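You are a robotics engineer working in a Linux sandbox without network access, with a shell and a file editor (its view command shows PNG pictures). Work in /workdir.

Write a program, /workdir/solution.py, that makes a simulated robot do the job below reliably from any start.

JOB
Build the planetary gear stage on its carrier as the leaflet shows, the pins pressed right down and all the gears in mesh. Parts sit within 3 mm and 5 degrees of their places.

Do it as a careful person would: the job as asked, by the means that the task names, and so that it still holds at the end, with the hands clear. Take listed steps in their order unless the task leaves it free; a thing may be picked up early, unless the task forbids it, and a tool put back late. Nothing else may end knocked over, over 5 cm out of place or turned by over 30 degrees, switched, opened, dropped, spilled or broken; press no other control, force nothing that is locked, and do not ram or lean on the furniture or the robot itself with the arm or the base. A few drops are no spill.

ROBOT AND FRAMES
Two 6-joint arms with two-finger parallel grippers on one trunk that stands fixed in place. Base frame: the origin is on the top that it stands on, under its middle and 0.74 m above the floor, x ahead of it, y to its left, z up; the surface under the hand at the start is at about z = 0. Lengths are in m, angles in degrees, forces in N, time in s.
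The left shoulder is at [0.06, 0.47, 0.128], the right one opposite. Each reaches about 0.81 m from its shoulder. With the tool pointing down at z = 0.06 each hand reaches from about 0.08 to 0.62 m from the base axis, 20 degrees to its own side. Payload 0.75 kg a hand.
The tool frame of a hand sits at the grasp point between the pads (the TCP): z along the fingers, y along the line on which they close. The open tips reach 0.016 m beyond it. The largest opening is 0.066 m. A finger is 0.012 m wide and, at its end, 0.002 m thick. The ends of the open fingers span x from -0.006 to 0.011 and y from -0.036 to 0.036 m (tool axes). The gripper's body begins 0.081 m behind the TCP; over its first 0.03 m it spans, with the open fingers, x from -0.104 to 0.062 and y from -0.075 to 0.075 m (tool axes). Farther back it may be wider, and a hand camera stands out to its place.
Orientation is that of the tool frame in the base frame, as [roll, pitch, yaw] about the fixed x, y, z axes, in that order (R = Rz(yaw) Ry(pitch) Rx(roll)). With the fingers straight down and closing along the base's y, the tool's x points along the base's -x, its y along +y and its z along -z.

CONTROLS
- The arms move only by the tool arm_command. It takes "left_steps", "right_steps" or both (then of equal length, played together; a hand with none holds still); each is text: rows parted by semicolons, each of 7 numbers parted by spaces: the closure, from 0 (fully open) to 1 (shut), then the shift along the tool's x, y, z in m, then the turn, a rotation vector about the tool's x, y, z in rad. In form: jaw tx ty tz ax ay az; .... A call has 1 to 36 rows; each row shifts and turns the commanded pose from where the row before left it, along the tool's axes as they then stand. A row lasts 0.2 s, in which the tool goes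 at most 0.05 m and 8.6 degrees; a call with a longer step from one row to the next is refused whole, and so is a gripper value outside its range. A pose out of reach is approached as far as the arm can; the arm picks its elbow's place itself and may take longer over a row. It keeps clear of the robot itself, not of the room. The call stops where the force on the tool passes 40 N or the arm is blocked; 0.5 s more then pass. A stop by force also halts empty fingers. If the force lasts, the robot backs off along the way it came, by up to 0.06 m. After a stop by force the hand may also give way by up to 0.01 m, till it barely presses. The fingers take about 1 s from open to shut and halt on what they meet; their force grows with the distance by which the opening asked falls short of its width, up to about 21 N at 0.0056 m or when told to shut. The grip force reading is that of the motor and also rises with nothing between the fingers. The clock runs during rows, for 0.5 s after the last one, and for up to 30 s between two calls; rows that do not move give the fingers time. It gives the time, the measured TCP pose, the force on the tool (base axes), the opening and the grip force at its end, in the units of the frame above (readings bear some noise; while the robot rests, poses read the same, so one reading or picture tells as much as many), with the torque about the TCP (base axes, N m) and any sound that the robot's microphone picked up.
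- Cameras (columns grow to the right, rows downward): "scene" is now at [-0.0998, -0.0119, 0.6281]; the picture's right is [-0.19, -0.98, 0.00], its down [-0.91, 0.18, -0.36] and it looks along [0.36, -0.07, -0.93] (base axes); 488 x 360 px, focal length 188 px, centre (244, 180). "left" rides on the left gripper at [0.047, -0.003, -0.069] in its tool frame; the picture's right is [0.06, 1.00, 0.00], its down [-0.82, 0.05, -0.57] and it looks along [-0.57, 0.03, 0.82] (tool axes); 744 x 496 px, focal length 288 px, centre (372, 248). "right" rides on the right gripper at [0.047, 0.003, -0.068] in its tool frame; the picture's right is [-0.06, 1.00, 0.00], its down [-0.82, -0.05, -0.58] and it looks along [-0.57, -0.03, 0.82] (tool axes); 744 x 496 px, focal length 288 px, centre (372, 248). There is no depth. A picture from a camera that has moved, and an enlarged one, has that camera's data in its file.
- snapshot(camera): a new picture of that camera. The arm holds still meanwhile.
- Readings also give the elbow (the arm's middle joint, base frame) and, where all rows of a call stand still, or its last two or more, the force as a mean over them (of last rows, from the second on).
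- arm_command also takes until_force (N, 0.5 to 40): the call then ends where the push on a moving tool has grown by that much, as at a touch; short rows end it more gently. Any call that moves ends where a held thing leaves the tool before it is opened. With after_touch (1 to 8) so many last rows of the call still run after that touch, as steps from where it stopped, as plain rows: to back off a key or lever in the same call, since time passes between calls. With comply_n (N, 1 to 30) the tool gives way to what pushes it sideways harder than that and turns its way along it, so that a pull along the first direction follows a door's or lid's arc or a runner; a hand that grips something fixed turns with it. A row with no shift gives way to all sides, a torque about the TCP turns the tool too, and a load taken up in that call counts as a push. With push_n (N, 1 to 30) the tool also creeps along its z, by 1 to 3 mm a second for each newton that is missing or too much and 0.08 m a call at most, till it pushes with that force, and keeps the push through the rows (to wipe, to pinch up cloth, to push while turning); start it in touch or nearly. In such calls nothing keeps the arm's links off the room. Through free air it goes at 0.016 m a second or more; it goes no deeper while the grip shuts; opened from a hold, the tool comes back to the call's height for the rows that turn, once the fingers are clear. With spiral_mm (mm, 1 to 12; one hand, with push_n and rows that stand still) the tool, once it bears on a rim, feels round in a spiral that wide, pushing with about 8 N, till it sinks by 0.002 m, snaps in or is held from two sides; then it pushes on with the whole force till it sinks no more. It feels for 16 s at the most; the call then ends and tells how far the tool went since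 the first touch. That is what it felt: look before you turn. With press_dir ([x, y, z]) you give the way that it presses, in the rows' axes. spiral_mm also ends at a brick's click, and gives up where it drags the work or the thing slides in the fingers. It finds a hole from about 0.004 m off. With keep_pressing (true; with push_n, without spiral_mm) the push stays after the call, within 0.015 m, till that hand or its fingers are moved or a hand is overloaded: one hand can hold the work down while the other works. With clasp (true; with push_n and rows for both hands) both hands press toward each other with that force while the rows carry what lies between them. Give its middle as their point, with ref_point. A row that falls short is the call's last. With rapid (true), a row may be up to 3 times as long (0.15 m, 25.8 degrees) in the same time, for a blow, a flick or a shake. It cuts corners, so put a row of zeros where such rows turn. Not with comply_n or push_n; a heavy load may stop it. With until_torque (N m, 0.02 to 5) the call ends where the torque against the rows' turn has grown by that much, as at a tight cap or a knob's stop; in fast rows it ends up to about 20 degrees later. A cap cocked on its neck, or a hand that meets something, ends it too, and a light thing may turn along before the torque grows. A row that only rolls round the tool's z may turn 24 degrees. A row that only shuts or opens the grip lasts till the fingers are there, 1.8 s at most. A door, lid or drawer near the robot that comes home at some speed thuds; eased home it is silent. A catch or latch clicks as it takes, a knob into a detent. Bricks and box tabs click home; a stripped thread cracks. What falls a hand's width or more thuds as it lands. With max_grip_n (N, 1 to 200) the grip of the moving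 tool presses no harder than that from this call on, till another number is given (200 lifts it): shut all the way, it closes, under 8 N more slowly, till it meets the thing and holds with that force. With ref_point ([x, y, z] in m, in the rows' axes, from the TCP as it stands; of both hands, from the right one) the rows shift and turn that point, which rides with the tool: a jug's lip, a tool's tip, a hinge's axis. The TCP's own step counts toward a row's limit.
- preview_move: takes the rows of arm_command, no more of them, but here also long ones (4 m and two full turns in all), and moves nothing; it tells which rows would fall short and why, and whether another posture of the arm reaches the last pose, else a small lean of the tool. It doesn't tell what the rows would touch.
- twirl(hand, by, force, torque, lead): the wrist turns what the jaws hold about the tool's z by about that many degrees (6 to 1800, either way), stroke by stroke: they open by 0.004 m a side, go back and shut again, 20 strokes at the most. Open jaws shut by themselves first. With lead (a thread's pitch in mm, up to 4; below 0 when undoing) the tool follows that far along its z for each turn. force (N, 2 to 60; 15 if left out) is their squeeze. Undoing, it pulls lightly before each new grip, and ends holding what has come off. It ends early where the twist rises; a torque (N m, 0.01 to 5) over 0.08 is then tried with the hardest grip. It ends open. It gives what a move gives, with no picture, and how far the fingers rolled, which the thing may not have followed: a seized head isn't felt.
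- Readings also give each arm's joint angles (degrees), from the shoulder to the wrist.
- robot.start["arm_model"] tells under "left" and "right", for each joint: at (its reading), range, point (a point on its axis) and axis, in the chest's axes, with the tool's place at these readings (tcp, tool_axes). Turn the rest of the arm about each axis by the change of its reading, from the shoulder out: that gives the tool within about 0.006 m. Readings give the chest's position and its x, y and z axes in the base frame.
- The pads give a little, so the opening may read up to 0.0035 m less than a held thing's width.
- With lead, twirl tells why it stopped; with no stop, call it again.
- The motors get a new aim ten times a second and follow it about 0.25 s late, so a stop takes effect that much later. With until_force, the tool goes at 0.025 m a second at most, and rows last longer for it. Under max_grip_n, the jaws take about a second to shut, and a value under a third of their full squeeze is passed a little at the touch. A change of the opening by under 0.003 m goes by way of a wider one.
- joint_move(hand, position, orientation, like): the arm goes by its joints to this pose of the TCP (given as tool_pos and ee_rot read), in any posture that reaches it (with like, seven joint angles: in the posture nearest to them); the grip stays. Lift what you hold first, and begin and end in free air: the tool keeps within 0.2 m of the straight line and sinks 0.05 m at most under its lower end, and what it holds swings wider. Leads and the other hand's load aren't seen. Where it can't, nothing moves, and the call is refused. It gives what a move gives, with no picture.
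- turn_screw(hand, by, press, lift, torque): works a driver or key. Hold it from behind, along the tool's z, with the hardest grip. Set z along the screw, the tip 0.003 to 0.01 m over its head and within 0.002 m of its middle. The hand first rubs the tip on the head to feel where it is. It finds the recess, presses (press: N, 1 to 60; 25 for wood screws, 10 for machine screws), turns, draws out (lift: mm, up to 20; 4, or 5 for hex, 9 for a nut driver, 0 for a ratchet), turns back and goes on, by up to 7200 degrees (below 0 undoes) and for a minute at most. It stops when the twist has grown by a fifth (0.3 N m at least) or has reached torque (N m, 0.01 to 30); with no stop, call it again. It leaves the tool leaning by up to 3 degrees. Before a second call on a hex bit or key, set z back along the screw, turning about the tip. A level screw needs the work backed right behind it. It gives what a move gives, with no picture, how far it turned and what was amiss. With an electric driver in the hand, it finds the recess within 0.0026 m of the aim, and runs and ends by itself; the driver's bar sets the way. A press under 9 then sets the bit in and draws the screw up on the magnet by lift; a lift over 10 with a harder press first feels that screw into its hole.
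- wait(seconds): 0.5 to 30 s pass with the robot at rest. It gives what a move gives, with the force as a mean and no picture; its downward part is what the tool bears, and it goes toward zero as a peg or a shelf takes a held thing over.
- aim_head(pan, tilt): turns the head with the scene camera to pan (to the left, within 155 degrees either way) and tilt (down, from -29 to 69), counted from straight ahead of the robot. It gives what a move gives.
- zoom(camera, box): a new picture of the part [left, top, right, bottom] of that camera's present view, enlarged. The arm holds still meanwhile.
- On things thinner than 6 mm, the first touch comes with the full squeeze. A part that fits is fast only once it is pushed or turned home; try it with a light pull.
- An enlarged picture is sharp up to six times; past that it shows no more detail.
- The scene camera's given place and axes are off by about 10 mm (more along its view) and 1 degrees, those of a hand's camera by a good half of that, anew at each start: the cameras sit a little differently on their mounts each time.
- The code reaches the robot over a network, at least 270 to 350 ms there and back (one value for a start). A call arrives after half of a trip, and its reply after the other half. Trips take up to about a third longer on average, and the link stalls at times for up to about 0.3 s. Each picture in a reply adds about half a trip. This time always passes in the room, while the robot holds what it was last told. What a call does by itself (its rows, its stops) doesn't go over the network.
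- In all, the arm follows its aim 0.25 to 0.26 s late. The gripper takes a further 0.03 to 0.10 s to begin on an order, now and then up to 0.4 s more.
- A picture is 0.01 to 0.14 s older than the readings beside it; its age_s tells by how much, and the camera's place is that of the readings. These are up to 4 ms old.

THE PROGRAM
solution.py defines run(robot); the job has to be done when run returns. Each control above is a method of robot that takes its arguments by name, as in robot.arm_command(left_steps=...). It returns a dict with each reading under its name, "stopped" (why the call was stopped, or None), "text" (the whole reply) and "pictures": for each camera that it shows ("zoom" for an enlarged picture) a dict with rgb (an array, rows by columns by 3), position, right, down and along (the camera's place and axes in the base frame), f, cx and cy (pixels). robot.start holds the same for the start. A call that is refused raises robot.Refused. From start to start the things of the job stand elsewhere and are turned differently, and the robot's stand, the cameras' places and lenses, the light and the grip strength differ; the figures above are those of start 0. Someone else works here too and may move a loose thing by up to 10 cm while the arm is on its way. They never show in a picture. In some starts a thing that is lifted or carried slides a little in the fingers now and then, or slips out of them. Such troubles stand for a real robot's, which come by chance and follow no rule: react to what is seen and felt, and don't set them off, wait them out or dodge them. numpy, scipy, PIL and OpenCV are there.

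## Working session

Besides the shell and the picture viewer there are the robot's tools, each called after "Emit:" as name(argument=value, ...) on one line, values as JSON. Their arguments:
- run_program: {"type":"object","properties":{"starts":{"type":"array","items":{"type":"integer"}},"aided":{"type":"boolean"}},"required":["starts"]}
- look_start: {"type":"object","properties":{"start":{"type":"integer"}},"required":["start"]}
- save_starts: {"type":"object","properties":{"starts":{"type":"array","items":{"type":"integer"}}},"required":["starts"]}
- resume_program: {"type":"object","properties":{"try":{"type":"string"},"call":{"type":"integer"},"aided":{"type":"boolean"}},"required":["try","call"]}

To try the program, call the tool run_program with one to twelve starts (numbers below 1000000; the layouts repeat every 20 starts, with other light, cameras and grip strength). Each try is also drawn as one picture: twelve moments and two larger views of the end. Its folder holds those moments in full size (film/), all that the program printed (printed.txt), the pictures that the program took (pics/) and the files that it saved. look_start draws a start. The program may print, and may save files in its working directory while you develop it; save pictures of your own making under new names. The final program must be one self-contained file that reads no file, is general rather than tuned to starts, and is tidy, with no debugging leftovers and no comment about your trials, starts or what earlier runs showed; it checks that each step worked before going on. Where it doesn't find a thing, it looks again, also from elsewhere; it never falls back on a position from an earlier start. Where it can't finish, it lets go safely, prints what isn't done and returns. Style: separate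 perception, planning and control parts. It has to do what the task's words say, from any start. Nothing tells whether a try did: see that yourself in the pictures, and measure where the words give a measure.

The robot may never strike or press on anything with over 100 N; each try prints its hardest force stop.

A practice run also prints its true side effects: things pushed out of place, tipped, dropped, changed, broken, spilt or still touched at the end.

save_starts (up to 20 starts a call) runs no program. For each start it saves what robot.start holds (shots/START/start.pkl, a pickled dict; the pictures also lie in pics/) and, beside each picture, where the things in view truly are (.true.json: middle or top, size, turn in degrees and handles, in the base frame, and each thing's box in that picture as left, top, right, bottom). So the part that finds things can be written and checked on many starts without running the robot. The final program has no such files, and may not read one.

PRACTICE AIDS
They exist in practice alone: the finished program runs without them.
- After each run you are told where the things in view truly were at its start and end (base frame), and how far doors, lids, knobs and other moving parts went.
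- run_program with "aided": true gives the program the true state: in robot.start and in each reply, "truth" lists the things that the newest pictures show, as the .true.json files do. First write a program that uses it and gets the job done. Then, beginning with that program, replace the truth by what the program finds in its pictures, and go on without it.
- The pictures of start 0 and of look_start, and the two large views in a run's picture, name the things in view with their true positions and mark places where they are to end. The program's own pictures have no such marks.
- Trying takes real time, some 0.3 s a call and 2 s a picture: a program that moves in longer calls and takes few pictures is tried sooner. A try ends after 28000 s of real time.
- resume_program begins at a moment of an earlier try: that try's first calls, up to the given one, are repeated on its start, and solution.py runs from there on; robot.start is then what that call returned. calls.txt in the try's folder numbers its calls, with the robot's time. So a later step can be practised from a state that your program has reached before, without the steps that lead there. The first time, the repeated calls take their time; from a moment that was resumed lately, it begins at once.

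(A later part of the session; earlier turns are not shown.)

View /workdir/pics/m.png

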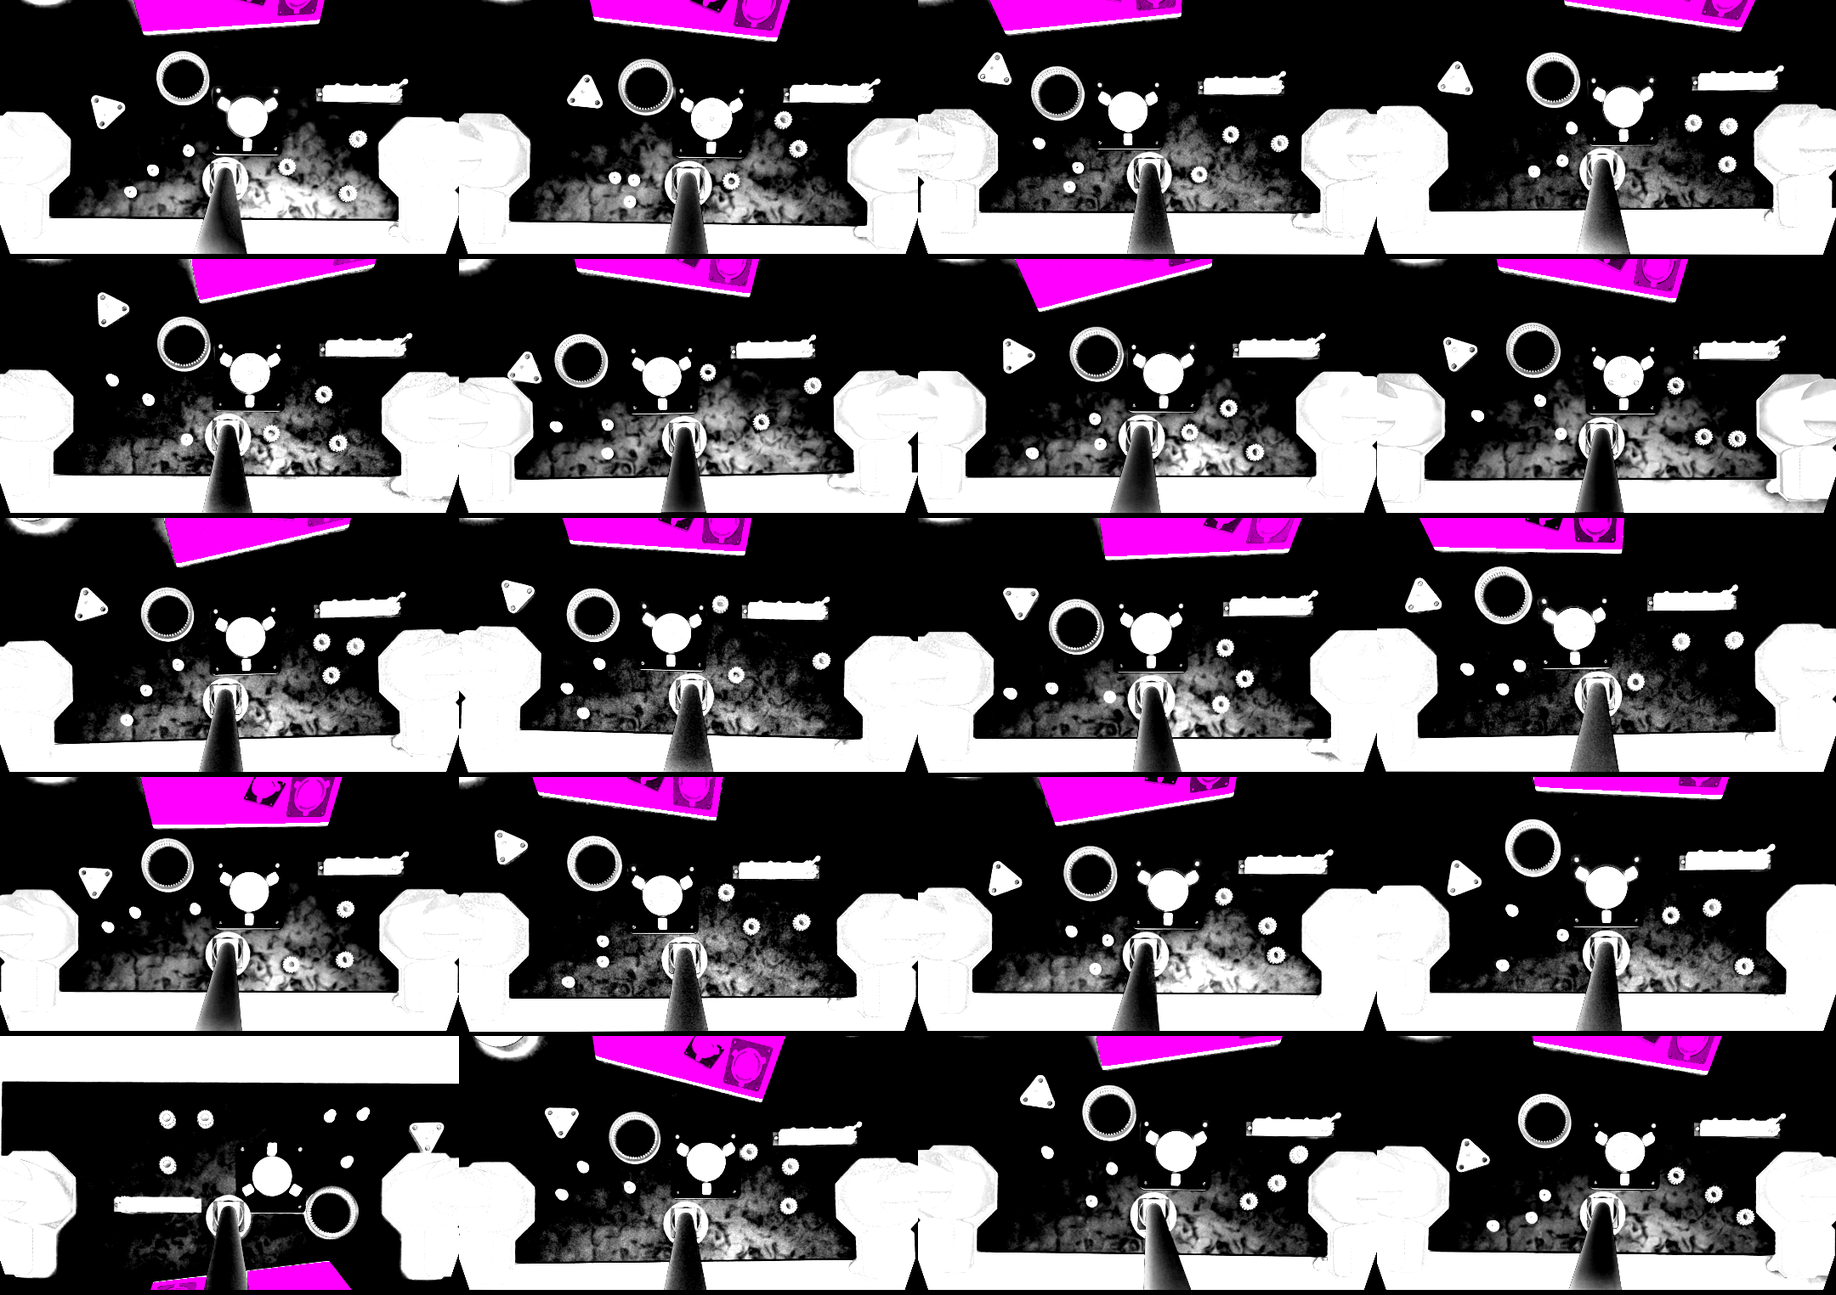

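```bash
cd /workdir && ls && ls src dev runs && wc -l src/*.py && cat src/a_geom.py src/b_edges.py
```

```text
dev
pics
runs
shots
solution.py
src
start0
dev:
ba.py
base.py
build.py
cams0.pkl
fingba.py
fixba.py
fixgeo.py
kin.py
kinfit.py
lib.py
mont.py
partba.py
rackba.py
scn.py
show.py
steps.py
stiff.py
t_fing.py
t_scene.py
x_prev.py
x_scene.py
x_steps.py

runs:
002_start1
003_start1
004_start1
005_start1
005_start21
005_start41
006_start1
007_start1
008_start100
008_start101
008_start102
008_start103
008_start104
008_start105
008_start106
008_start107
008_start108
008_start109
009_start110
009_start111
009_start112
009_start113
009_start114
009_start115
009_start116
009_start117
009_start118
009_start119

src:
a_geom.py
b_edges.py
c_parts.py
d_scene.py
e_linkage.py
f_arm.py
   96 src/a_geom.py
  292 src/b_edges.py
  171 src/c_parts.py
   94 src/d_scene.py
  135 src/e_linkage.py
  149 src/f_arm.py
  937 total
import math

import cv2
import numpy as np
from scipy.spatial import ConvexHull
from scipy.spatial.transform import Rotation

MM = 1e-3
DEG = math.pi / 180
UP = np.array([0.0, 0.0, 1.0])


# ======================================================================================
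# Geometry: poses are 4 x 4 matrices, lengths are in metres, angles in radians
# ======================================================================================

def rot(vector):
    return cv2.Rodrigues(np.array(vector, float).reshape(3, 1))[0]


def about_y(a):
    c, s = math.cos(a), math.sin(a)
    return np.array([[c, 0, s], [0, 1, 0], [-s, 0, c]])


def about_z(a):
    c, s = math.cos(a), math.sin(a)
    return np.array([[c, -s, 0], [s, c, 0], [0, 0, 1]])


def rotvec(matrix):
    return Rotation.from_matrix(matrix[:3, :3]).as_rotvec()


def pose(position=(0, 0, 0), rotation=None):
    T = np.eye(4)
    T[:3, 3] = position
    if rotation is not None:
        T[:3, :3] = rotation
    return T


def upright(x, y, z=0.0, yaw=0.0):
    return pose((x, y, z), about_z(yaw))


def inverse(T):
    return pose(-T[:3, :3].T @ T[:3, 3], T[:3, :3].T)


def carry(T, points):
    return np.asarray(points, float) @ T[:3, :3].T + T[:3, 3]


def nudged(T, step):
    """T shifted by step[:3] and turned about its own origin by step[3:], both in the outer frame."""
    return pose(T[:3, 3] + step[:3], rot(step[3:]) @ T[:3, :3])


def difference(A, B):
    """The step that nudges B to A."""
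    return np.r_[A[:3, 3] - B[:3, 3], rotvec(A[:3, :3] @ B[:3, :3].T)]


def raised(T, height):
    return nudged(T, np.r_[UP * height, 0, 0, 0])


def unit(v):
    return v / np.maximum(np.linalg.norm(v, axis=-1, keepdims=True), 1e-12)


def heading(angle):
    return np.array([math.cos(angle), math.sin(angle), 0.0])


def bearing(v):
    return math.atan2(v[1], v[0])


def wrap(angle, period=2 * math.pi):
    return (angle + period / 2) % period - period / 2


def lean(T):
    """Angle between the z axis of a pose and the vertical."""
    return math.acos(np.clip(T[2, 2], -1, 1))


def turn_between(a, b):
    axis = np.cross(a, b)
    return rot(unit(axis) * math.atan2(np.linalg.norm(axis), a @ b))


def ease(share):
    return 0.5 - 0.5 * math.cos(math.pi * share)


# ======================================================================================
# Perception: edge models and their fit to pictures
# ======================================================================================

# What an edge looks like when crossed outward: the change of (brightness, warmth).
ANY, DARKER, LIGHTER, BLUER = (0, 0), (-1, 0), (1, 0), (0, -1)


class Shape:
    """Sample points on the edges of a thing, with the solids that can hide them."""

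    def __init__(self):
        self.samples = np.zeros((0, 12))    # point, tangent, outward direction, look, weight
        self.barrels = []                   # round walls, whose outline depends on the view
        self.tubes = []
        self.blocks = []                    # convex solids, as the planes that bound them

    def add(self, points, tangents, outward, look, weight):
        n = len(points)
        block = np.c_[points, np.broadcast_to(tangents, (n, 3)), np.broadcast_to(outward, (n, 3)),
                      np.tile([*look, weight], (n, 1))]
        self.samples = np.r_[self.samples, block]

    def circle(self, radius, z, look=ANY, at=(0, 0), count=36, weight=1.0, arc=(0, 2 * math.pi)):
        a = arc[0] + (np.arange(count) + 0.5) / count * (arc[1] - arc[0])
        out = np.c_[np.cos(a), np.sin(a), 0 * a]
        self.add(radius * out + [at[0], at[1], z], np.cross(UP, out), out, look, weight)

    def line(self, a, b, outward, look=ANY, count=10, weight=1.0):
        a, b = np.array(a, float), np.array(b, float)
        s = (np.arange(count)[:, None] + 0.5) / count
        self.add(a + s * (b - a), unit(b - a), outward, look, weight)

    def barrel(self, radius, z0, z1, look=ANY, at=(0, 0), count=8, weight=1.0):
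        self.barrels.append((np.array(at[:2], float), radius, z0, z1, look, count, weight))

    def tube(self, inner, outer, z0, z1, at=(0, 0)):
        self.tubes.append((np.array(at[:2], float), inner, outer, z0, z1))

    def block(self, corners):
        self.blocks.append(np.unique(ConvexHull(corners).equations.round(6), axis=0))

    def prism(self, outline, z0, z1):
        self.block([(c[0], c[1], z) for c in outline for z in (z0, z1)])

    def distance(self, points):
        """A lower bound of each point's distance from the solids; negative inside them."""
        nearest = np.full(len(points), np.inf)
        for at, inner, outer, z0, z1 in self.tubes:
            r = np.linalg.norm(points[:, :2] - at, axis=1)
            beside = np.maximum(r - outer, inner - r) if inner else r - outer
            over = np.maximum(points[:, 2] - z1, z0 - points[:, 2])
            nearest = np.minimum(nearest, np.where(np.minimum(beside, over) > 0, np.hypot(beside, over),
                                                   np.maximum(beside, over)))
        for planes in self.blocks:
            nearest = np.minimum(nearest, (points @ planes[:, :3].T + planes[:, 3]).max(1))
        return nearest

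    def in_metres(self):
        """Scales a shape that was drawn in millimetres."""
        self.samples[:, :3] *= MM
        self.barrels = [(at * MM, r * MM, z0 * MM, z1 * MM, *rest) for at, r, z0, z1, *rest in self.barrels]
        self.tubes = [tuple(value * MM for value in tube) for tube in self.tubes]
        self.blocks = [planes * [1, 1, 1, MM] for planes in self.blocks]
        return self

    def seen_from(self, eye):
        """All edge samples for a camera at eye (in the shape's frame)."""
        outline = Shape()
        for at, radius, z0, z1, look, count, weight in self.barrels:
            to_eye = eye[:2] - at
            distance = np.linalg.norm(to_eye)
            if distance > 1.3 * radius:
                for side in (-1, 1):
                    out = heading(bearing(to_eye) + side * math.acos(radius / distance))
                    foot = np.r_[at, 0] + radius * out
                    outline.line(foot + UP * z0, foot + UP * z1, out, look, count, weight)
        return np.r_[self.samples, outline.samples]

    def hides(self, points, eye, grow):
        """Which points the solids, grown by a margin, hide from eye (all in the shape's frame)."""
        ray = eye - points
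        hidden = np.zeros(len(points), bool)
        rise = np.where(np.abs(ray[:, 2]) < 1e-9, 1e-9, ray[:, 2])
        run = np.maximum((ray[:, :2] ** 2).sum(1), 1e-12)
        for at, inner, outer, z0, z1 in self.tubes:
            a, b = (z0 - grow - points[:, 2]) / rise, (z1 + grow - points[:, 2]) / rise
            near, far = np.maximum(np.minimum(a, b), 0), np.minimum(np.maximum(a, b), 1)
            offset = points[:, :2] - at
            closest = np.clip(-(offset * ray[:, :2]).sum(1) / run, near, far)
            radii = [np.linalg.norm(offset + t[:, None] * ray[:, :2], axis=1) for t in (closest, near, far)]
            hidden |= (far > near) & (radii[0] < outer + grow) & (np.maximum(radii[1], radii[2]) > inner - grow)
        for planes in self.blocks:
            height = points @ planes[:, :3].T + planes[:, 3] - grow
            slope = ray @ planes[:, :3].T
            slope[np.abs(slope) < 1e-12] = 1e-12
            t = -height / slope
            near = np.maximum(np.where(slope < 0, t, -np.inf).max(1), 0)
            far = np.minimum(np.where(slope > 0, t, np.inf).min(1), 1)
            hidden |= far > near
        return hidden


class View:
    """A picture, with its brightness and warmth gradients."""

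    def __init__(self, picture):
        self.rgb = np.asarray(picture["rgb"])[:, :, :3]
        self.f = float(picture["f"])
        self.centre = np.array([picture["cx"], picture["cy"]], float) - 0.5
        self.size = np.array(self.rgb.shape[1::-1])
        axes = np.array([picture["right"], picture["down"], picture["along"]], float).T
        self.reported = pose(picture["position"], Rotation.from_matrix(axes).as_matrix())
        level = self.rgb.astype(np.float32) + 20
        self.channels = np.dstack([level.mean(2), 0.7 * np.log(level[..., 0] / level[..., 2])])
        self._gradients = {}

    def gradients(self, blur):
        """Gradients scaled to the size of a step; that of brightness is relative to its surroundings."""
        if blur not in self._gradients:
            smooth = cv2.GaussianBlur(self.channels, (0, 0), blur)
            g = np.dstack([cv2.Sobel(smooth, -1, 1, 0), cv2.Sobel(smooth, -1, 0, 1)])
            g[..., ::2] /= cv2.GaussianBlur(self.channels[..., 0], (0, 0), 3 + 2 * blur)[..., None]
            self._gradients[blur] = g * (2.5 * math.hypot(blur, 0.9) / 8)
        return self._gradients[blur]

    def pixels(self, points):
        """Pixels of points given in the camera's frame."""
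        return points[..., :2] / np.maximum(points[..., 2:], 1e-3) * self.f + self.centre

    def rays(self, pixels):
        flat = (np.atleast_2d(pixels) - self.centre) / self.f
        return np.c_[flat, np.ones(len(flat))]

    def contains(self, pixels, margin=3):
        return ((pixels > margin) & (pixels < self.size - 1 - margin)).all(-1)

    def sample(self, image, pixels):
        return cv2.remap(image, pixels.astype(np.float32), None, cv2.INTER_LINEAR)

    def edge_strength(self, pixels, normals, looks, blur):
        """How much the picture at pixels (n x m x 2) looks like the n expected edges."""
        g = self.sample(self.gradients(blur), pixels)
        nx, ny = normals[:, 0, None, None], normals[:, 1, None, None]
        across, along = g[..., :2] * nx + g[..., 2:] * ny, g[..., :2] * ny - g[..., 2:] * nx
        signed = (across * looks[:, None, :]).sum(2)
        strength = np.where(looks.any(1)[:, None], signed, np.linalg.norm(across, axis=2))
        return strength - 0.5 * np.linalg.norm(along, axis=2)


def saturate(strength):
    strength = np.maximum(strength - 0.02, 0)
    return strength / (strength + 0.06)


class Outline:
    """The edges of placed shapes that a view shows. Poses here are in the camera's frame."""

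    def __init__(self, view, placed, blockers=()):
        blocks = []
        for shape, T in placed:
            s = shape.seen_from(inverse(T)[:3, 3])
            R = T[:3, :3]
            blocks.append(np.c_[carry(T, s[:, :3]), s[:, 3:6] @ R.T, s[:, 6:9] @ R.T, s[:, 9:]])
        s = np.vstack(blocks)
        s = s[(s[:, 2] > 0.01) & view.contains(view.pixels(s[:, :3]))]
        for shape, T, grow in [(shape, T, -0.3 * MM) for shape, T in placed] + list(blockers):
            back = inverse(T)
            s = s[~shape.hides(carry(back, s[:, :3]), back[:3, 3], grow)]
        self.view, self.points, self.looks, self.weights = view, s[:, :3], s[:, 9:11], s[:, 11]
        self.pixels = view.pixels(self.points)
        tangents = unit(view.pixels(self.points + 1e-5 * s[:, 3:6]) - self.pixels)
        normals = tangents[:, ::-1] * [1, -1]
        outward = ((view.pixels(self.points + 1e-5 * s[:, 6:9]) - self.pixels) * normals).sum(1)
        self.normals = normals * np.where(outward < 0, -1, 1)[:, None]

    def __len__(self):
        return len(self.points)

    def find_edges(self, reach):
        """Looks across every sample for edges within reach (pixels); keeps the best few."""
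        step = max(0.5, reach / 14)
        blur = 0.8 if step < 0.9 else 1.5 if step < 1.8 else 3.0
        s = np.arange(-reach - step, reach + 1.5 * step, step)
        spots = self.pixels[:, None] + s[None, :, None] * self.normals[:, None]
        g = self.view.edge_strength(spots, self.normals, self.looks, blur)
        left, mid, right = g[:, :-2], g[:, 1:-1], g[:, 2:]
        peak = (mid > left) & (mid >= right) & self.view.contains(spots[:, 1:-1], 1)
        offset = s[1:-1] + step * 0.5 * (left - right) / np.minimum(left - 2 * mid + right, -1e-9)
        quality = np.where(peak, saturate(mid), 0)
        best = np.argsort(-quality, axis=1)[:, :4]
        self.offsets, self.quality = np.take_along_axis(offset, best, 1), np.take_along_axis(quality, best, 1)

    def misfit(self, moved, spread):
        """Distance from each moved sample to its likeliest edge, and how much to trust that edge."""
        gap = self.offsets - ((self.view.pixels(moved) - self.pixels) * self.normals).sum(1)[:, None]
        trust = self.quality / (1 + (gap / spread) ** 2) ** 2
        best = trust.argmax(1)[:, None]
        return np.take_along_axis(gap, best, 1)[:, 0], np.take_along_axis(trust, best, 1)[:, 0]

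    def slopes(self, moved):
        """Change of each sample's pixel across its edge with its position."""
        flat = moved[:, :2] / moved[:, 2:]
        return np.c_[self.normals, -(self.normals * flat).sum(1)] * self.view.f / moved[:, 2:]

    def best_shifts(self, reach, keep):
        """The shifts of the whole outline, in pixels, that lay it best on the picture's edges."""
        step = max(1.0, reach / 22)
        blur = 0.8 if step < 1.2 else 1.5 if step < 2.6 else 3.0
        s = np.arange(-reach, reach + step / 2, step)
        shifts = np.stack(np.meshgrid(s, s), -1).reshape(-1, 2)
        use = slice(None, None, 1 + len(self) // 200)
        g = self.view.edge_strength(self.pixels[use, None] + shifts, self.normals[use], self.looks[use], blur)
        score = (self.weights[use] @ saturate(g)).reshape(len(s), -1).astype(np.float32)
        peaks = np.flatnonzero(score >= cv2.dilate(score, np.ones((5, 5))))
        return shifts[peaks[np.argsort(-score.ravel()[peaks])[:keep]]]


class Fit:
    """A fitted pose with its covariance, the share of its edges that were found, and their count."""

    def __init__(self, T, covariance=None, score=0.0, count=0):
        self.T, self.covariance, self.score, self.count = T, covariance, score, count


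def refine(views, camera, members, start, guess, covariance, blockers, reaches):
    """Moves a rigid group of shapes from start onto the edges of views that share one camera pose.

    members are (shape, pose in the group); guess and covariance are the prior on the group's pose;
    blockers are (shape, pose, margin) of things that only hide; reaches are angles at the camera.
    """
    back = inverse(camera)
    blockers = [(shape, back @ T, grow) for shape, T, grow in blockers]
    prior = np.linalg.inv(covariance)
    T = start
    for reach in reaches:
        outlines = [Outline(v, [(shape, back @ T @ P) for shape, P in members], blockers) for v in views]
        outlines = [o for o in outlines if len(o)]
        if sum(map(len, outlines)) < 10:
            return Fit(guess, covariance)
        for o in outlines:
            o.find_edges(max(reach * o.view.f, 2.5))
        undo = inverse(T) @ camera
        for share in (0.7, 0.5, 0.35, 0.25, 0.25):
            information, pull = prior.copy(), prior @ difference(guess, T)
            for o in outlines:
                spread = max(share * reach * o.view.f, 0.8)
                moved = carry(back @ T @ undo, o.points)
                gap, trust = o.misfit(moved, spread)
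                slope = o.slopes(moved) @ camera[:3, :3].T
                rows = np.c_[slope, np.cross(carry(camera, moved) - T[:3, 3], slope)]
                weighted = rows.T * (trust * o.weights / spread ** 2)
                information += weighted @ rows
                pull += weighted @ gap
            T = nudged(T, np.linalg.solve(information, pull))
    found = sum(o.weights @ o.misfit(carry(back @ T @ undo, o.points), max(2.0, o.view.f / 300))[1] for o in outlines)
    total = sum(o.weights.sum() for o in outlines)
    return Fit(T, np.linalg.inv(information), found / total, total)


def shifted_starts(view, camera, members, start, covariance, blockers, search, keep):
    """Poses near start whose outlines, shifted across the view by up to search, match it best."""
    back = inverse(camera)
    outline = Outline(view, [(shape, back @ start @ P) for shape, P in members],
                      [(shape, back @ T, grow) for shape, T, grow in blockers])
    if len(outline) < 10:
        return []
    slope = outline.slopes(outline.points) @ camera[:3, :3].T
    rows = np.c_[slope, np.cross(carry(camera, outline.points) - start[:3, 3], slope)]
    gain = np.linalg.solve(np.linalg.inv(covariance) + rows.T @ rows / 100, rows.T / 100)
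    return [nudged(start, gain @ (outline.normals @ shift)) for shift in outline.best_shifts(search * view.f, keep)]


def fit_shapes(views, camera, members, guess, covariance, blockers=(), search=0.0, reach=0.02, draws=0):
    """The best refinement from the guess, from so many draws of the prior, and from shifts of these."""
    reaches = [r for r in (reach, reach / 2, reach / 4) if r > 0.006] + [0.005, 0.004]
    steps = np.random.default_rng(0).standard_normal((draws // 2, 6)) @ np.linalg.cholesky(covariance).T
    starts = [guess] + [nudged(guess, sign * step) for step in steps for sign in (1, -1)]
    if search:
        starts = [guess] + [T for start in starts for T in shifted_starts(
            views[0], camera, members, start, covariance, blockers, search, 2 if draws else 4)]
    fits = [refine(views, camera, members, start, guess, covariance, blockers, reaches) for start in starts]
    most = max(max(fit.count for fit in fits), 1)
    return max(fits, key=lambda fit: fit.score * math.sqrt(fit.count / most))


def spread(shift, turn, rise=None, spin=None):
    """Covariance of a pose from the deviations of its level shift, tilt, rise and spin."""
    rise, spin = shift if rise is None else rise, turn if spin is None else spin
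    return np.diag(np.array([shift, shift, rise, turn, turn, spin]) ** 2 + 1e-14)
```

```bash
cd /workdir && cat src/c_parts.py src/d_scene.py
```

```text
# ======================================================================================
# Perception: the things of the job, drawn in millimetres, standing on their origins
# ======================================================================================

STATIONS = [33 * MM * heading(k * 120 * DEG) for k in range(3)]     # the carrier's outer holes
RACK_SLOTS = [0.0, 42 * MM, 84 * MM, 138 * MM]                      # three pins, then the sun
FINGERTIP = np.array([3.0, 0.0, 18.0]) * MM                         # between the tips, in the hand's frame
WIDEST = 66 * MM


def pin_shape():
    s = Shape()
    s.circle(4.8, 40, count=20)
    s.circle(6, 38.8, count=20)
    s.circle(6, 1.2, count=32)
    s.barrel(6, 2, 38, count=14)
    s.tube(0, 6, 0.5, 39)
    return s.in_metres()


def bush_shape():
    s = Shape()
    s.circle(12, 1.7, count=40)
    s.circle(12, 0.3, BLUER, count=40)
    s.circle(9, 15.7, count=28)
    s.circle(8.2, 16.5, count=28)
    s.circle(6.7, 16.5, LIGHTER, count=24)
    s.circle(6.15, 15.9, count=16)
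    s.barrel(9, 3, 15, count=5)
    s.tube(6.1, 9, 0, 16)
    s.tube(6.1, 12, 0, 1.9)
    return s.in_metres()


def planet_shape():
    s = Shape()
    s.circle(15.5, 14, DARKER, count=54)
    s.circle(10.05, 14, LIGHTER)
    s.circle(9.2, 13.2, count=24)
    s.circle(9.2, 1.0, count=24)
    s.tube(9.2, 19.2, 0.5, 12)
    s.tube(9.2, 15.5, 0.5, 13.4)
    return s.in_metres()


def sun_shape():
    s = Shape()
    s.circle(4.5, 60, count=20)
    s.circle(6, 58.5, count=20)
    s.barrel(6, 27, 58, count=12)
    s.circle(12.4, 26, DARKER, count=45)
    s.tube(0, 6, 26, 58.7)
    s.tube(0, 16.2, 12, 24)
    s.tube(0, 5, 0, 12)
    return s.in_metres()


def ring_shape():
    s = Shape()
    s.circle(62, 13.7, count=90)
    s.circle(62, 0.3, LIGHTER, count=90)
    s.circle(54.5, 14, count=90)
    s.tube(49.5, 62, 0, 13.5)
    return s.in_metres()


def plate_shape():
    s = Shape()
    rim = []
    for k in range(3):
        here, beyond, out = (heading((k * 120 + turn) * DEG) for turn in (0, 120, 60))
        s.circle(10.2, 6, DARKER, at=33 * here, count=10, arc=((k * 120 - 60) * DEG, (k * 120 + 60) * DEG))
        s.line(33 * here + 10.2 * out + 6 * UP, 33 * beyond + 10.2 * out + 6 * UP, out, DARKER, count=20)
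        s.circle(6.5, 5.2, LIGHTER, at=33 * here, count=16)
        rim += [33 * here + 10 * heading((k * 120 + turn) * DEG) for turn in (-60, -20, 20, 60)]
    s.circle(13, 19.7)
    s.circle(7.0, 20, LIGHTER, count=24)
    s.circle(6.2, 19.2, count=24)
    s.prism(rim, 0, 5.2)
    s.tube(6.2, 13, 0, 19.3)
    return s.in_metres()


def fixture_shape():
    """The base plate with its three posts, and the carrier; its x axis points at an outer hole."""
    s = Shape()
    s.circle(45.5, 24, DARKER, count=90)
    s.circle(5.13, 24, LIGHTER, count=20)
    s.tube(0, 45.5, 8, 24)
    for k, station in enumerate(STATIONS):
        s.circle(6.08, 24, LIGHTER, at=station / MM, count=20)
        u = heading((k * 120 + 60) * DEG)
        v = np.cross(UP, u)
        top = [53.1 * u - 9.3 * v, 74.7 * u - 9.3 * v, 74.7 * u + 9.3 * v, 53.1 * u + 9.3 * v]
        for a, b, out in zip(top, np.roll(top, -1, 0), (-v, u, v, -u)):
            s.line(a + 0.12 * (b - a) + 25.2 * UP, b + 0.12 * (a - b) + 25.2 * UP, out, count=7)
        s.prism(top, 8, 25.2)
        s.tube(0, 4.2, 25, 36, at=66.5 * u)
    for k in range(4):
        u, v = heading(k * 90 * DEG), heading((k + 1) * 90 * DEG)
        s.line(82.1 * u - 70 * v + 7.6 * UP, 82.1 * u + 70 * v + 7.6 * UP, u, count=24)
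        s.circle(4.58, 8.1, LIGHTER, at=68.75 * (u + v), count=12)
    s.prism([(x, y) for x in (-82, 82) for y in (-82, 82)], 0, 7.5)
    return s.in_metres()


def rack_shape():
    s = Shape()
    for side in (-1, 1):
        s.line((-16, 16 * side, 15.5), (154, 16 * side, 15.5), (0, side, 0), DARKER, count=40)
        s.line((69 + 89 * side, -11, 15.5), (69 + 89 * side, 11, 15.5), (side, 0, 0), DARKER, count=8)
        s.circle(4.6, 6.5, LIGHTER, at=(69 + 97 * side, 0), count=12)
    for slot in RACK_SLOTS[:3]:
        s.circle(7.25, 15.6, LIGHTER, at=(slot / MM, 0), count=16)
    s.prism([(x, y) for x in (-20, 158) for y in (-16, 16)], 0, 15.6)
    s.prism([(x, y) for x in (-35, 173) for y in (-17, 17)], 0, 5)
    return s.in_metres()


def finger_corners(width, z):
    """Corners of both fingers' sections at a height z along the hand, in metres."""
    back = FINGERTIP[2] - z
    return np.array([[(x, side * (width / 2 + y), z) for x in (-2 * MM - 0.363 * back, 8 * MM + 0.189 * back)
                      for y in (0.1 * back, 1.5 * MM + 0.478 * back)] for side in (-1, 1)])


def finger_shape(width):
    s = Shape()
    tips, middles, roots = (finger_corners(width, z * MM) for z in (18, -17, -60))
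    for side, tip, middle, root in zip((-1, 1), tips, middles, roots):
        s.line(tip[0], tip[2], UP, LIGHTER, count=12)
        s.line(tip[2] + [0, side * 0.4 * MM, 0], tip[3] - [0, side * 0.4 * MM, 0], (1, 0, 0), LIGHTER, 3, 2)
        s.line(tip[0], middle[0], (-1, 0, 0), LIGHTER, count=24)
        s.line(tip[3], tip[3] + 0.85 * (middle[3] - tip[3]), (0.3, side, 0.5), LIGHTER, count=24)
        s.block(np.r_[tip, root])
        s.block(np.r_[middle, root, root + [0, side * 0.06, 0]])
    return s


def trunk_shape():
    """The robot's foot, the block on it and the pole that leans back to its head."""
    s = Shape()
    s.tube(0, 52, 0, 55)
    s.tube(0, 40, 55, 110)
    s.block([22 * heading(k * 45 * DEG) + centre for k in range(8) for centre in ((0, 0, 100), (-100, 0, 600))])
    return s.in_metres()


class Kind:
    """A kind of part, with its measures given in millimetres.

    The fingers hold it by a wall of the given width, whose middle is wall from its axis, with their
    tips at the height grip. In the stage it stands at the height seat, and on its way down it meets
    its guide at entry above that. period is the turn that brings it onto itself (0 for a round part).
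    """

    def __init__(self, name, shape, radius, height, width, grip, seat, entry, wall=0.0, period=0.0):
        self.name, self.shape, self.period = name, shape, period
        self.radius, self.height, self.width = radius * MM, height * MM, width * MM
        self.grip, self.seat, self.entry, self.wall = grip * MM, seat * MM, entry * MM, wall * MM


PIN = Kind("pin", pin_shape(), 6, 40, width=12, grip=27, seat=12, entry=12)
BUSH = Kind("bush", bush_shape(), 12, 16.5, width=18, grip=6, seat=24, entry=28)
PLANET = Kind("planet", planet_shape(), 19.5, 14, width=38.5, grip=4, seat=26, entry=26)
RING = Kind("ring", ring_shape(), 62, 14, width=12.5, grip=3, seat=26, entry=14, wall=55.7)
SUN = Kind("sun", sun_shape(), 16.5, 60, width=12, grip=44, seat=14, entry=14)
PLATE = Kind("plate", plate_shape(), 43, 20, width=26, grip=9, seat=40.5, entry=33.5, period=120 * DEG)
FIXTURE, RACK, TRUNK = fixture_shape(), rack_shape(), trunk_shape()


# ======================================================================================
# Perception: finding things in the head camera's view of the bench
# ======================================================================================

BENCH_AREA = np.array([[-0.18, -0.54], [0.43, 0.54]])


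def stitch(pictures):
    """One picture from enlarged parts of the same view."""
    f = min(p["f"] for p in pictures)
    low = np.min([np.array([-p["cx"], -p["cy"]]) / p["f"] for p in pictures], 0)
    high = np.max([(np.array(p["rgb"].shape[1::-1]) - [p["cx"], p["cy"]]) / p["f"] for p in pictures], 0)
    (width, height), (cx, cy) = ((high - low) * f).astype(int), -low * f
    rgb = np.empty((height, width, 3), np.uint8)
    rgb[:] = np.median(np.vstack([p["rgb"][::8, ::8, :3].reshape(-1, 3) for p in pictures]), 0)
    for p in pictures:
        s = f / p["f"]
        placing = np.array([[s, 0, cx - 0.5 - s * (p["cx"] - 0.5)], [0, s, cy - 0.5 - s * (p["cy"] - 0.5)]])
        cv2.warpAffine(np.ascontiguousarray(p["rgb"][:, :, :3]), placing, (width, height), rgb,
                       cv2.INTER_LINEAR, cv2.BORDER_TRANSPARENT)
    return dict(pictures[0], rgb=rgb, f=f, cx=cx, cy=cy)


class Overview:
    """A view of the whole bench. Things are sought by their plan and confirmed by their edges."""

    CELL = 2 * MM

    def __init__(self, view):
        self.view, self.camera = view, view.reported
        self.grid = np.stack(np.meshgrid(*[np.arange(a, b, self.CELL) for a, b in BENCH_AREA.T], indexing="ij"), -1)
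        smooth = cv2.GaussianBlur(view.channels, (0, 0), 1.0)
        rows, columns = self.grid.shape[:2]
        brightness, warmth = np.median(self.plan(smooth, 0)[rows // 4:-rows // 6, columns // 6:-columns // 6], (0, 1))
        self.lighter = smooth[..., 0] / brightness
        self.warmer = smooth[..., 1] - warmth
        self.foreign = np.clip(np.maximum((self.warmer - 0.02) / 0.06, (0.75 - self.lighter) / 0.2), 0, 1)

    def plan(self, image, z):
        """The image as seen from above, for things at the height z."""
        points = np.dstack([self.grid, np.full(self.grid.shape[:2], z)])
        return self.view.sample(image.astype(np.float32), self.view.pixels(carry(inverse(self.camera), points)))

    def likely_places(self, shape, z, yaws, count):
        """Poses at which the shape's section at z lies on something foreign, with bare bench around it."""
        plan = self.plan(self.foreign, z)
        s = np.arange(-50, 51) * self.CELL
        cells = np.stack(np.meshgrid(s, s, [z], indexing="ij"), -1).reshape(-1, 3)
        middle = cells[shape.distance(cells) < 0].mean(0) * [1, 1, 0]
        scores = []
        for yaw in yaws:
            gap = shape.distance(cells @ about_z(yaw) + middle).reshape(len(s), -1)
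            inside, around = gap < 0, (gap > 2 * MM) & (gap < 8 * MM)
            scores.append(cv2.filter2D(plan, -1, (inside / inside.sum() - 0.7 * around / around.sum()).astype(np.float32)))
        best = np.max(scores, 0)
        peaks = np.argwhere((best >= cv2.dilate(best, np.ones((11, 11)))) & (best > 0.3))
        peaks = sorted(map(tuple, peaks), key=lambda cell: -best[cell])[:count]
        return [(upright(*self.grid[cell], 0, yaws[np.argmax([score[cell] for score in scores])]), middle) for cell in peaks]

    def find(self, members, z, period=0.0, count=4, blockers=()):
        """Fits of a group whose first shape's section at z repeats after the turn period; the best first."""
        yaws = np.arange(0, period, 6 * DEG) if period else [0.0]
        turns = np.arange(0, 6.28, period) if period else [0.0]
        fits = []
        for T, middle in self.likely_places(members[0][0], z, yaws, count):
            guesses = [T @ upright(0, 0, 0, turn) @ pose(-middle) for turn in turns]
            prior = spread(4 * MM, 1 * DEG, 8 * MM, 4 * DEG if period else 0)
            fit = max((fit_shapes([self.view], self.camera, members, guess, prior, blockers, reach=0.012)
                       for guess in guesses), key=lambda fit: fit.score)
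            fits.append(Fit(self.on_bench(fit.T, z), fit.covariance, fit.score, fit.count))
        return sorted(fits, key=lambda fit: -fit.score)

    def on_bench(self, T, z):
        """The upright pose on the bench that looks like T."""
        eye, seen = self.camera[:3, 3], carry(T, UP * z)
        x, y, _ = eye + (seen - eye) * (eye[2] - z) / (eye[2] - seen[2])
        return upright(x, y, 0, bearing(T[:3, 0]))

    def leaflet(self):
        """A solid around the printed tent card: the large, light patches with much detail on them."""
        light = self.plan((self.warmer > 0.06) & (self.lighter > 0.85), 0) > 0.5
        detail = self.plan(np.linalg.norm(self.view.gradients(0.8)[..., ::2], axis=2) > 0.15, 0)
        card = Shape()
        for contour in cv2.findContours(light.astype(np.uint8), cv2.RETR_EXTERNAL, cv2.CHAIN_APPROX_SIMPLE)[0]:
            hull = cv2.convexHull(contour)[:, 0]
            inside = cv2.erode(cv2.fillConvexPoly(np.zeros(light.shape, np.uint8), hull, 1), np.ones((5, 5))) > 0
            foot = self.grid[hull[:, 1], hull[:, 0]]
            at_border = (np.abs(foot[:, 0, None] - BENCH_AREA[:, 0]) < 0.02).any()
            if at_border and np.ptp(foot[:, 1]) > 0.1 and inside.any() and detail[inside].mean() > 0.06:
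                away = np.array([np.sign(foot[:, 0].mean()), 0])
                card.block([(*(corner + back * away), z) for corner in foot for back, z in ((0, 0), (0.09, 0.27), (0.2, 0))])
        return card
```

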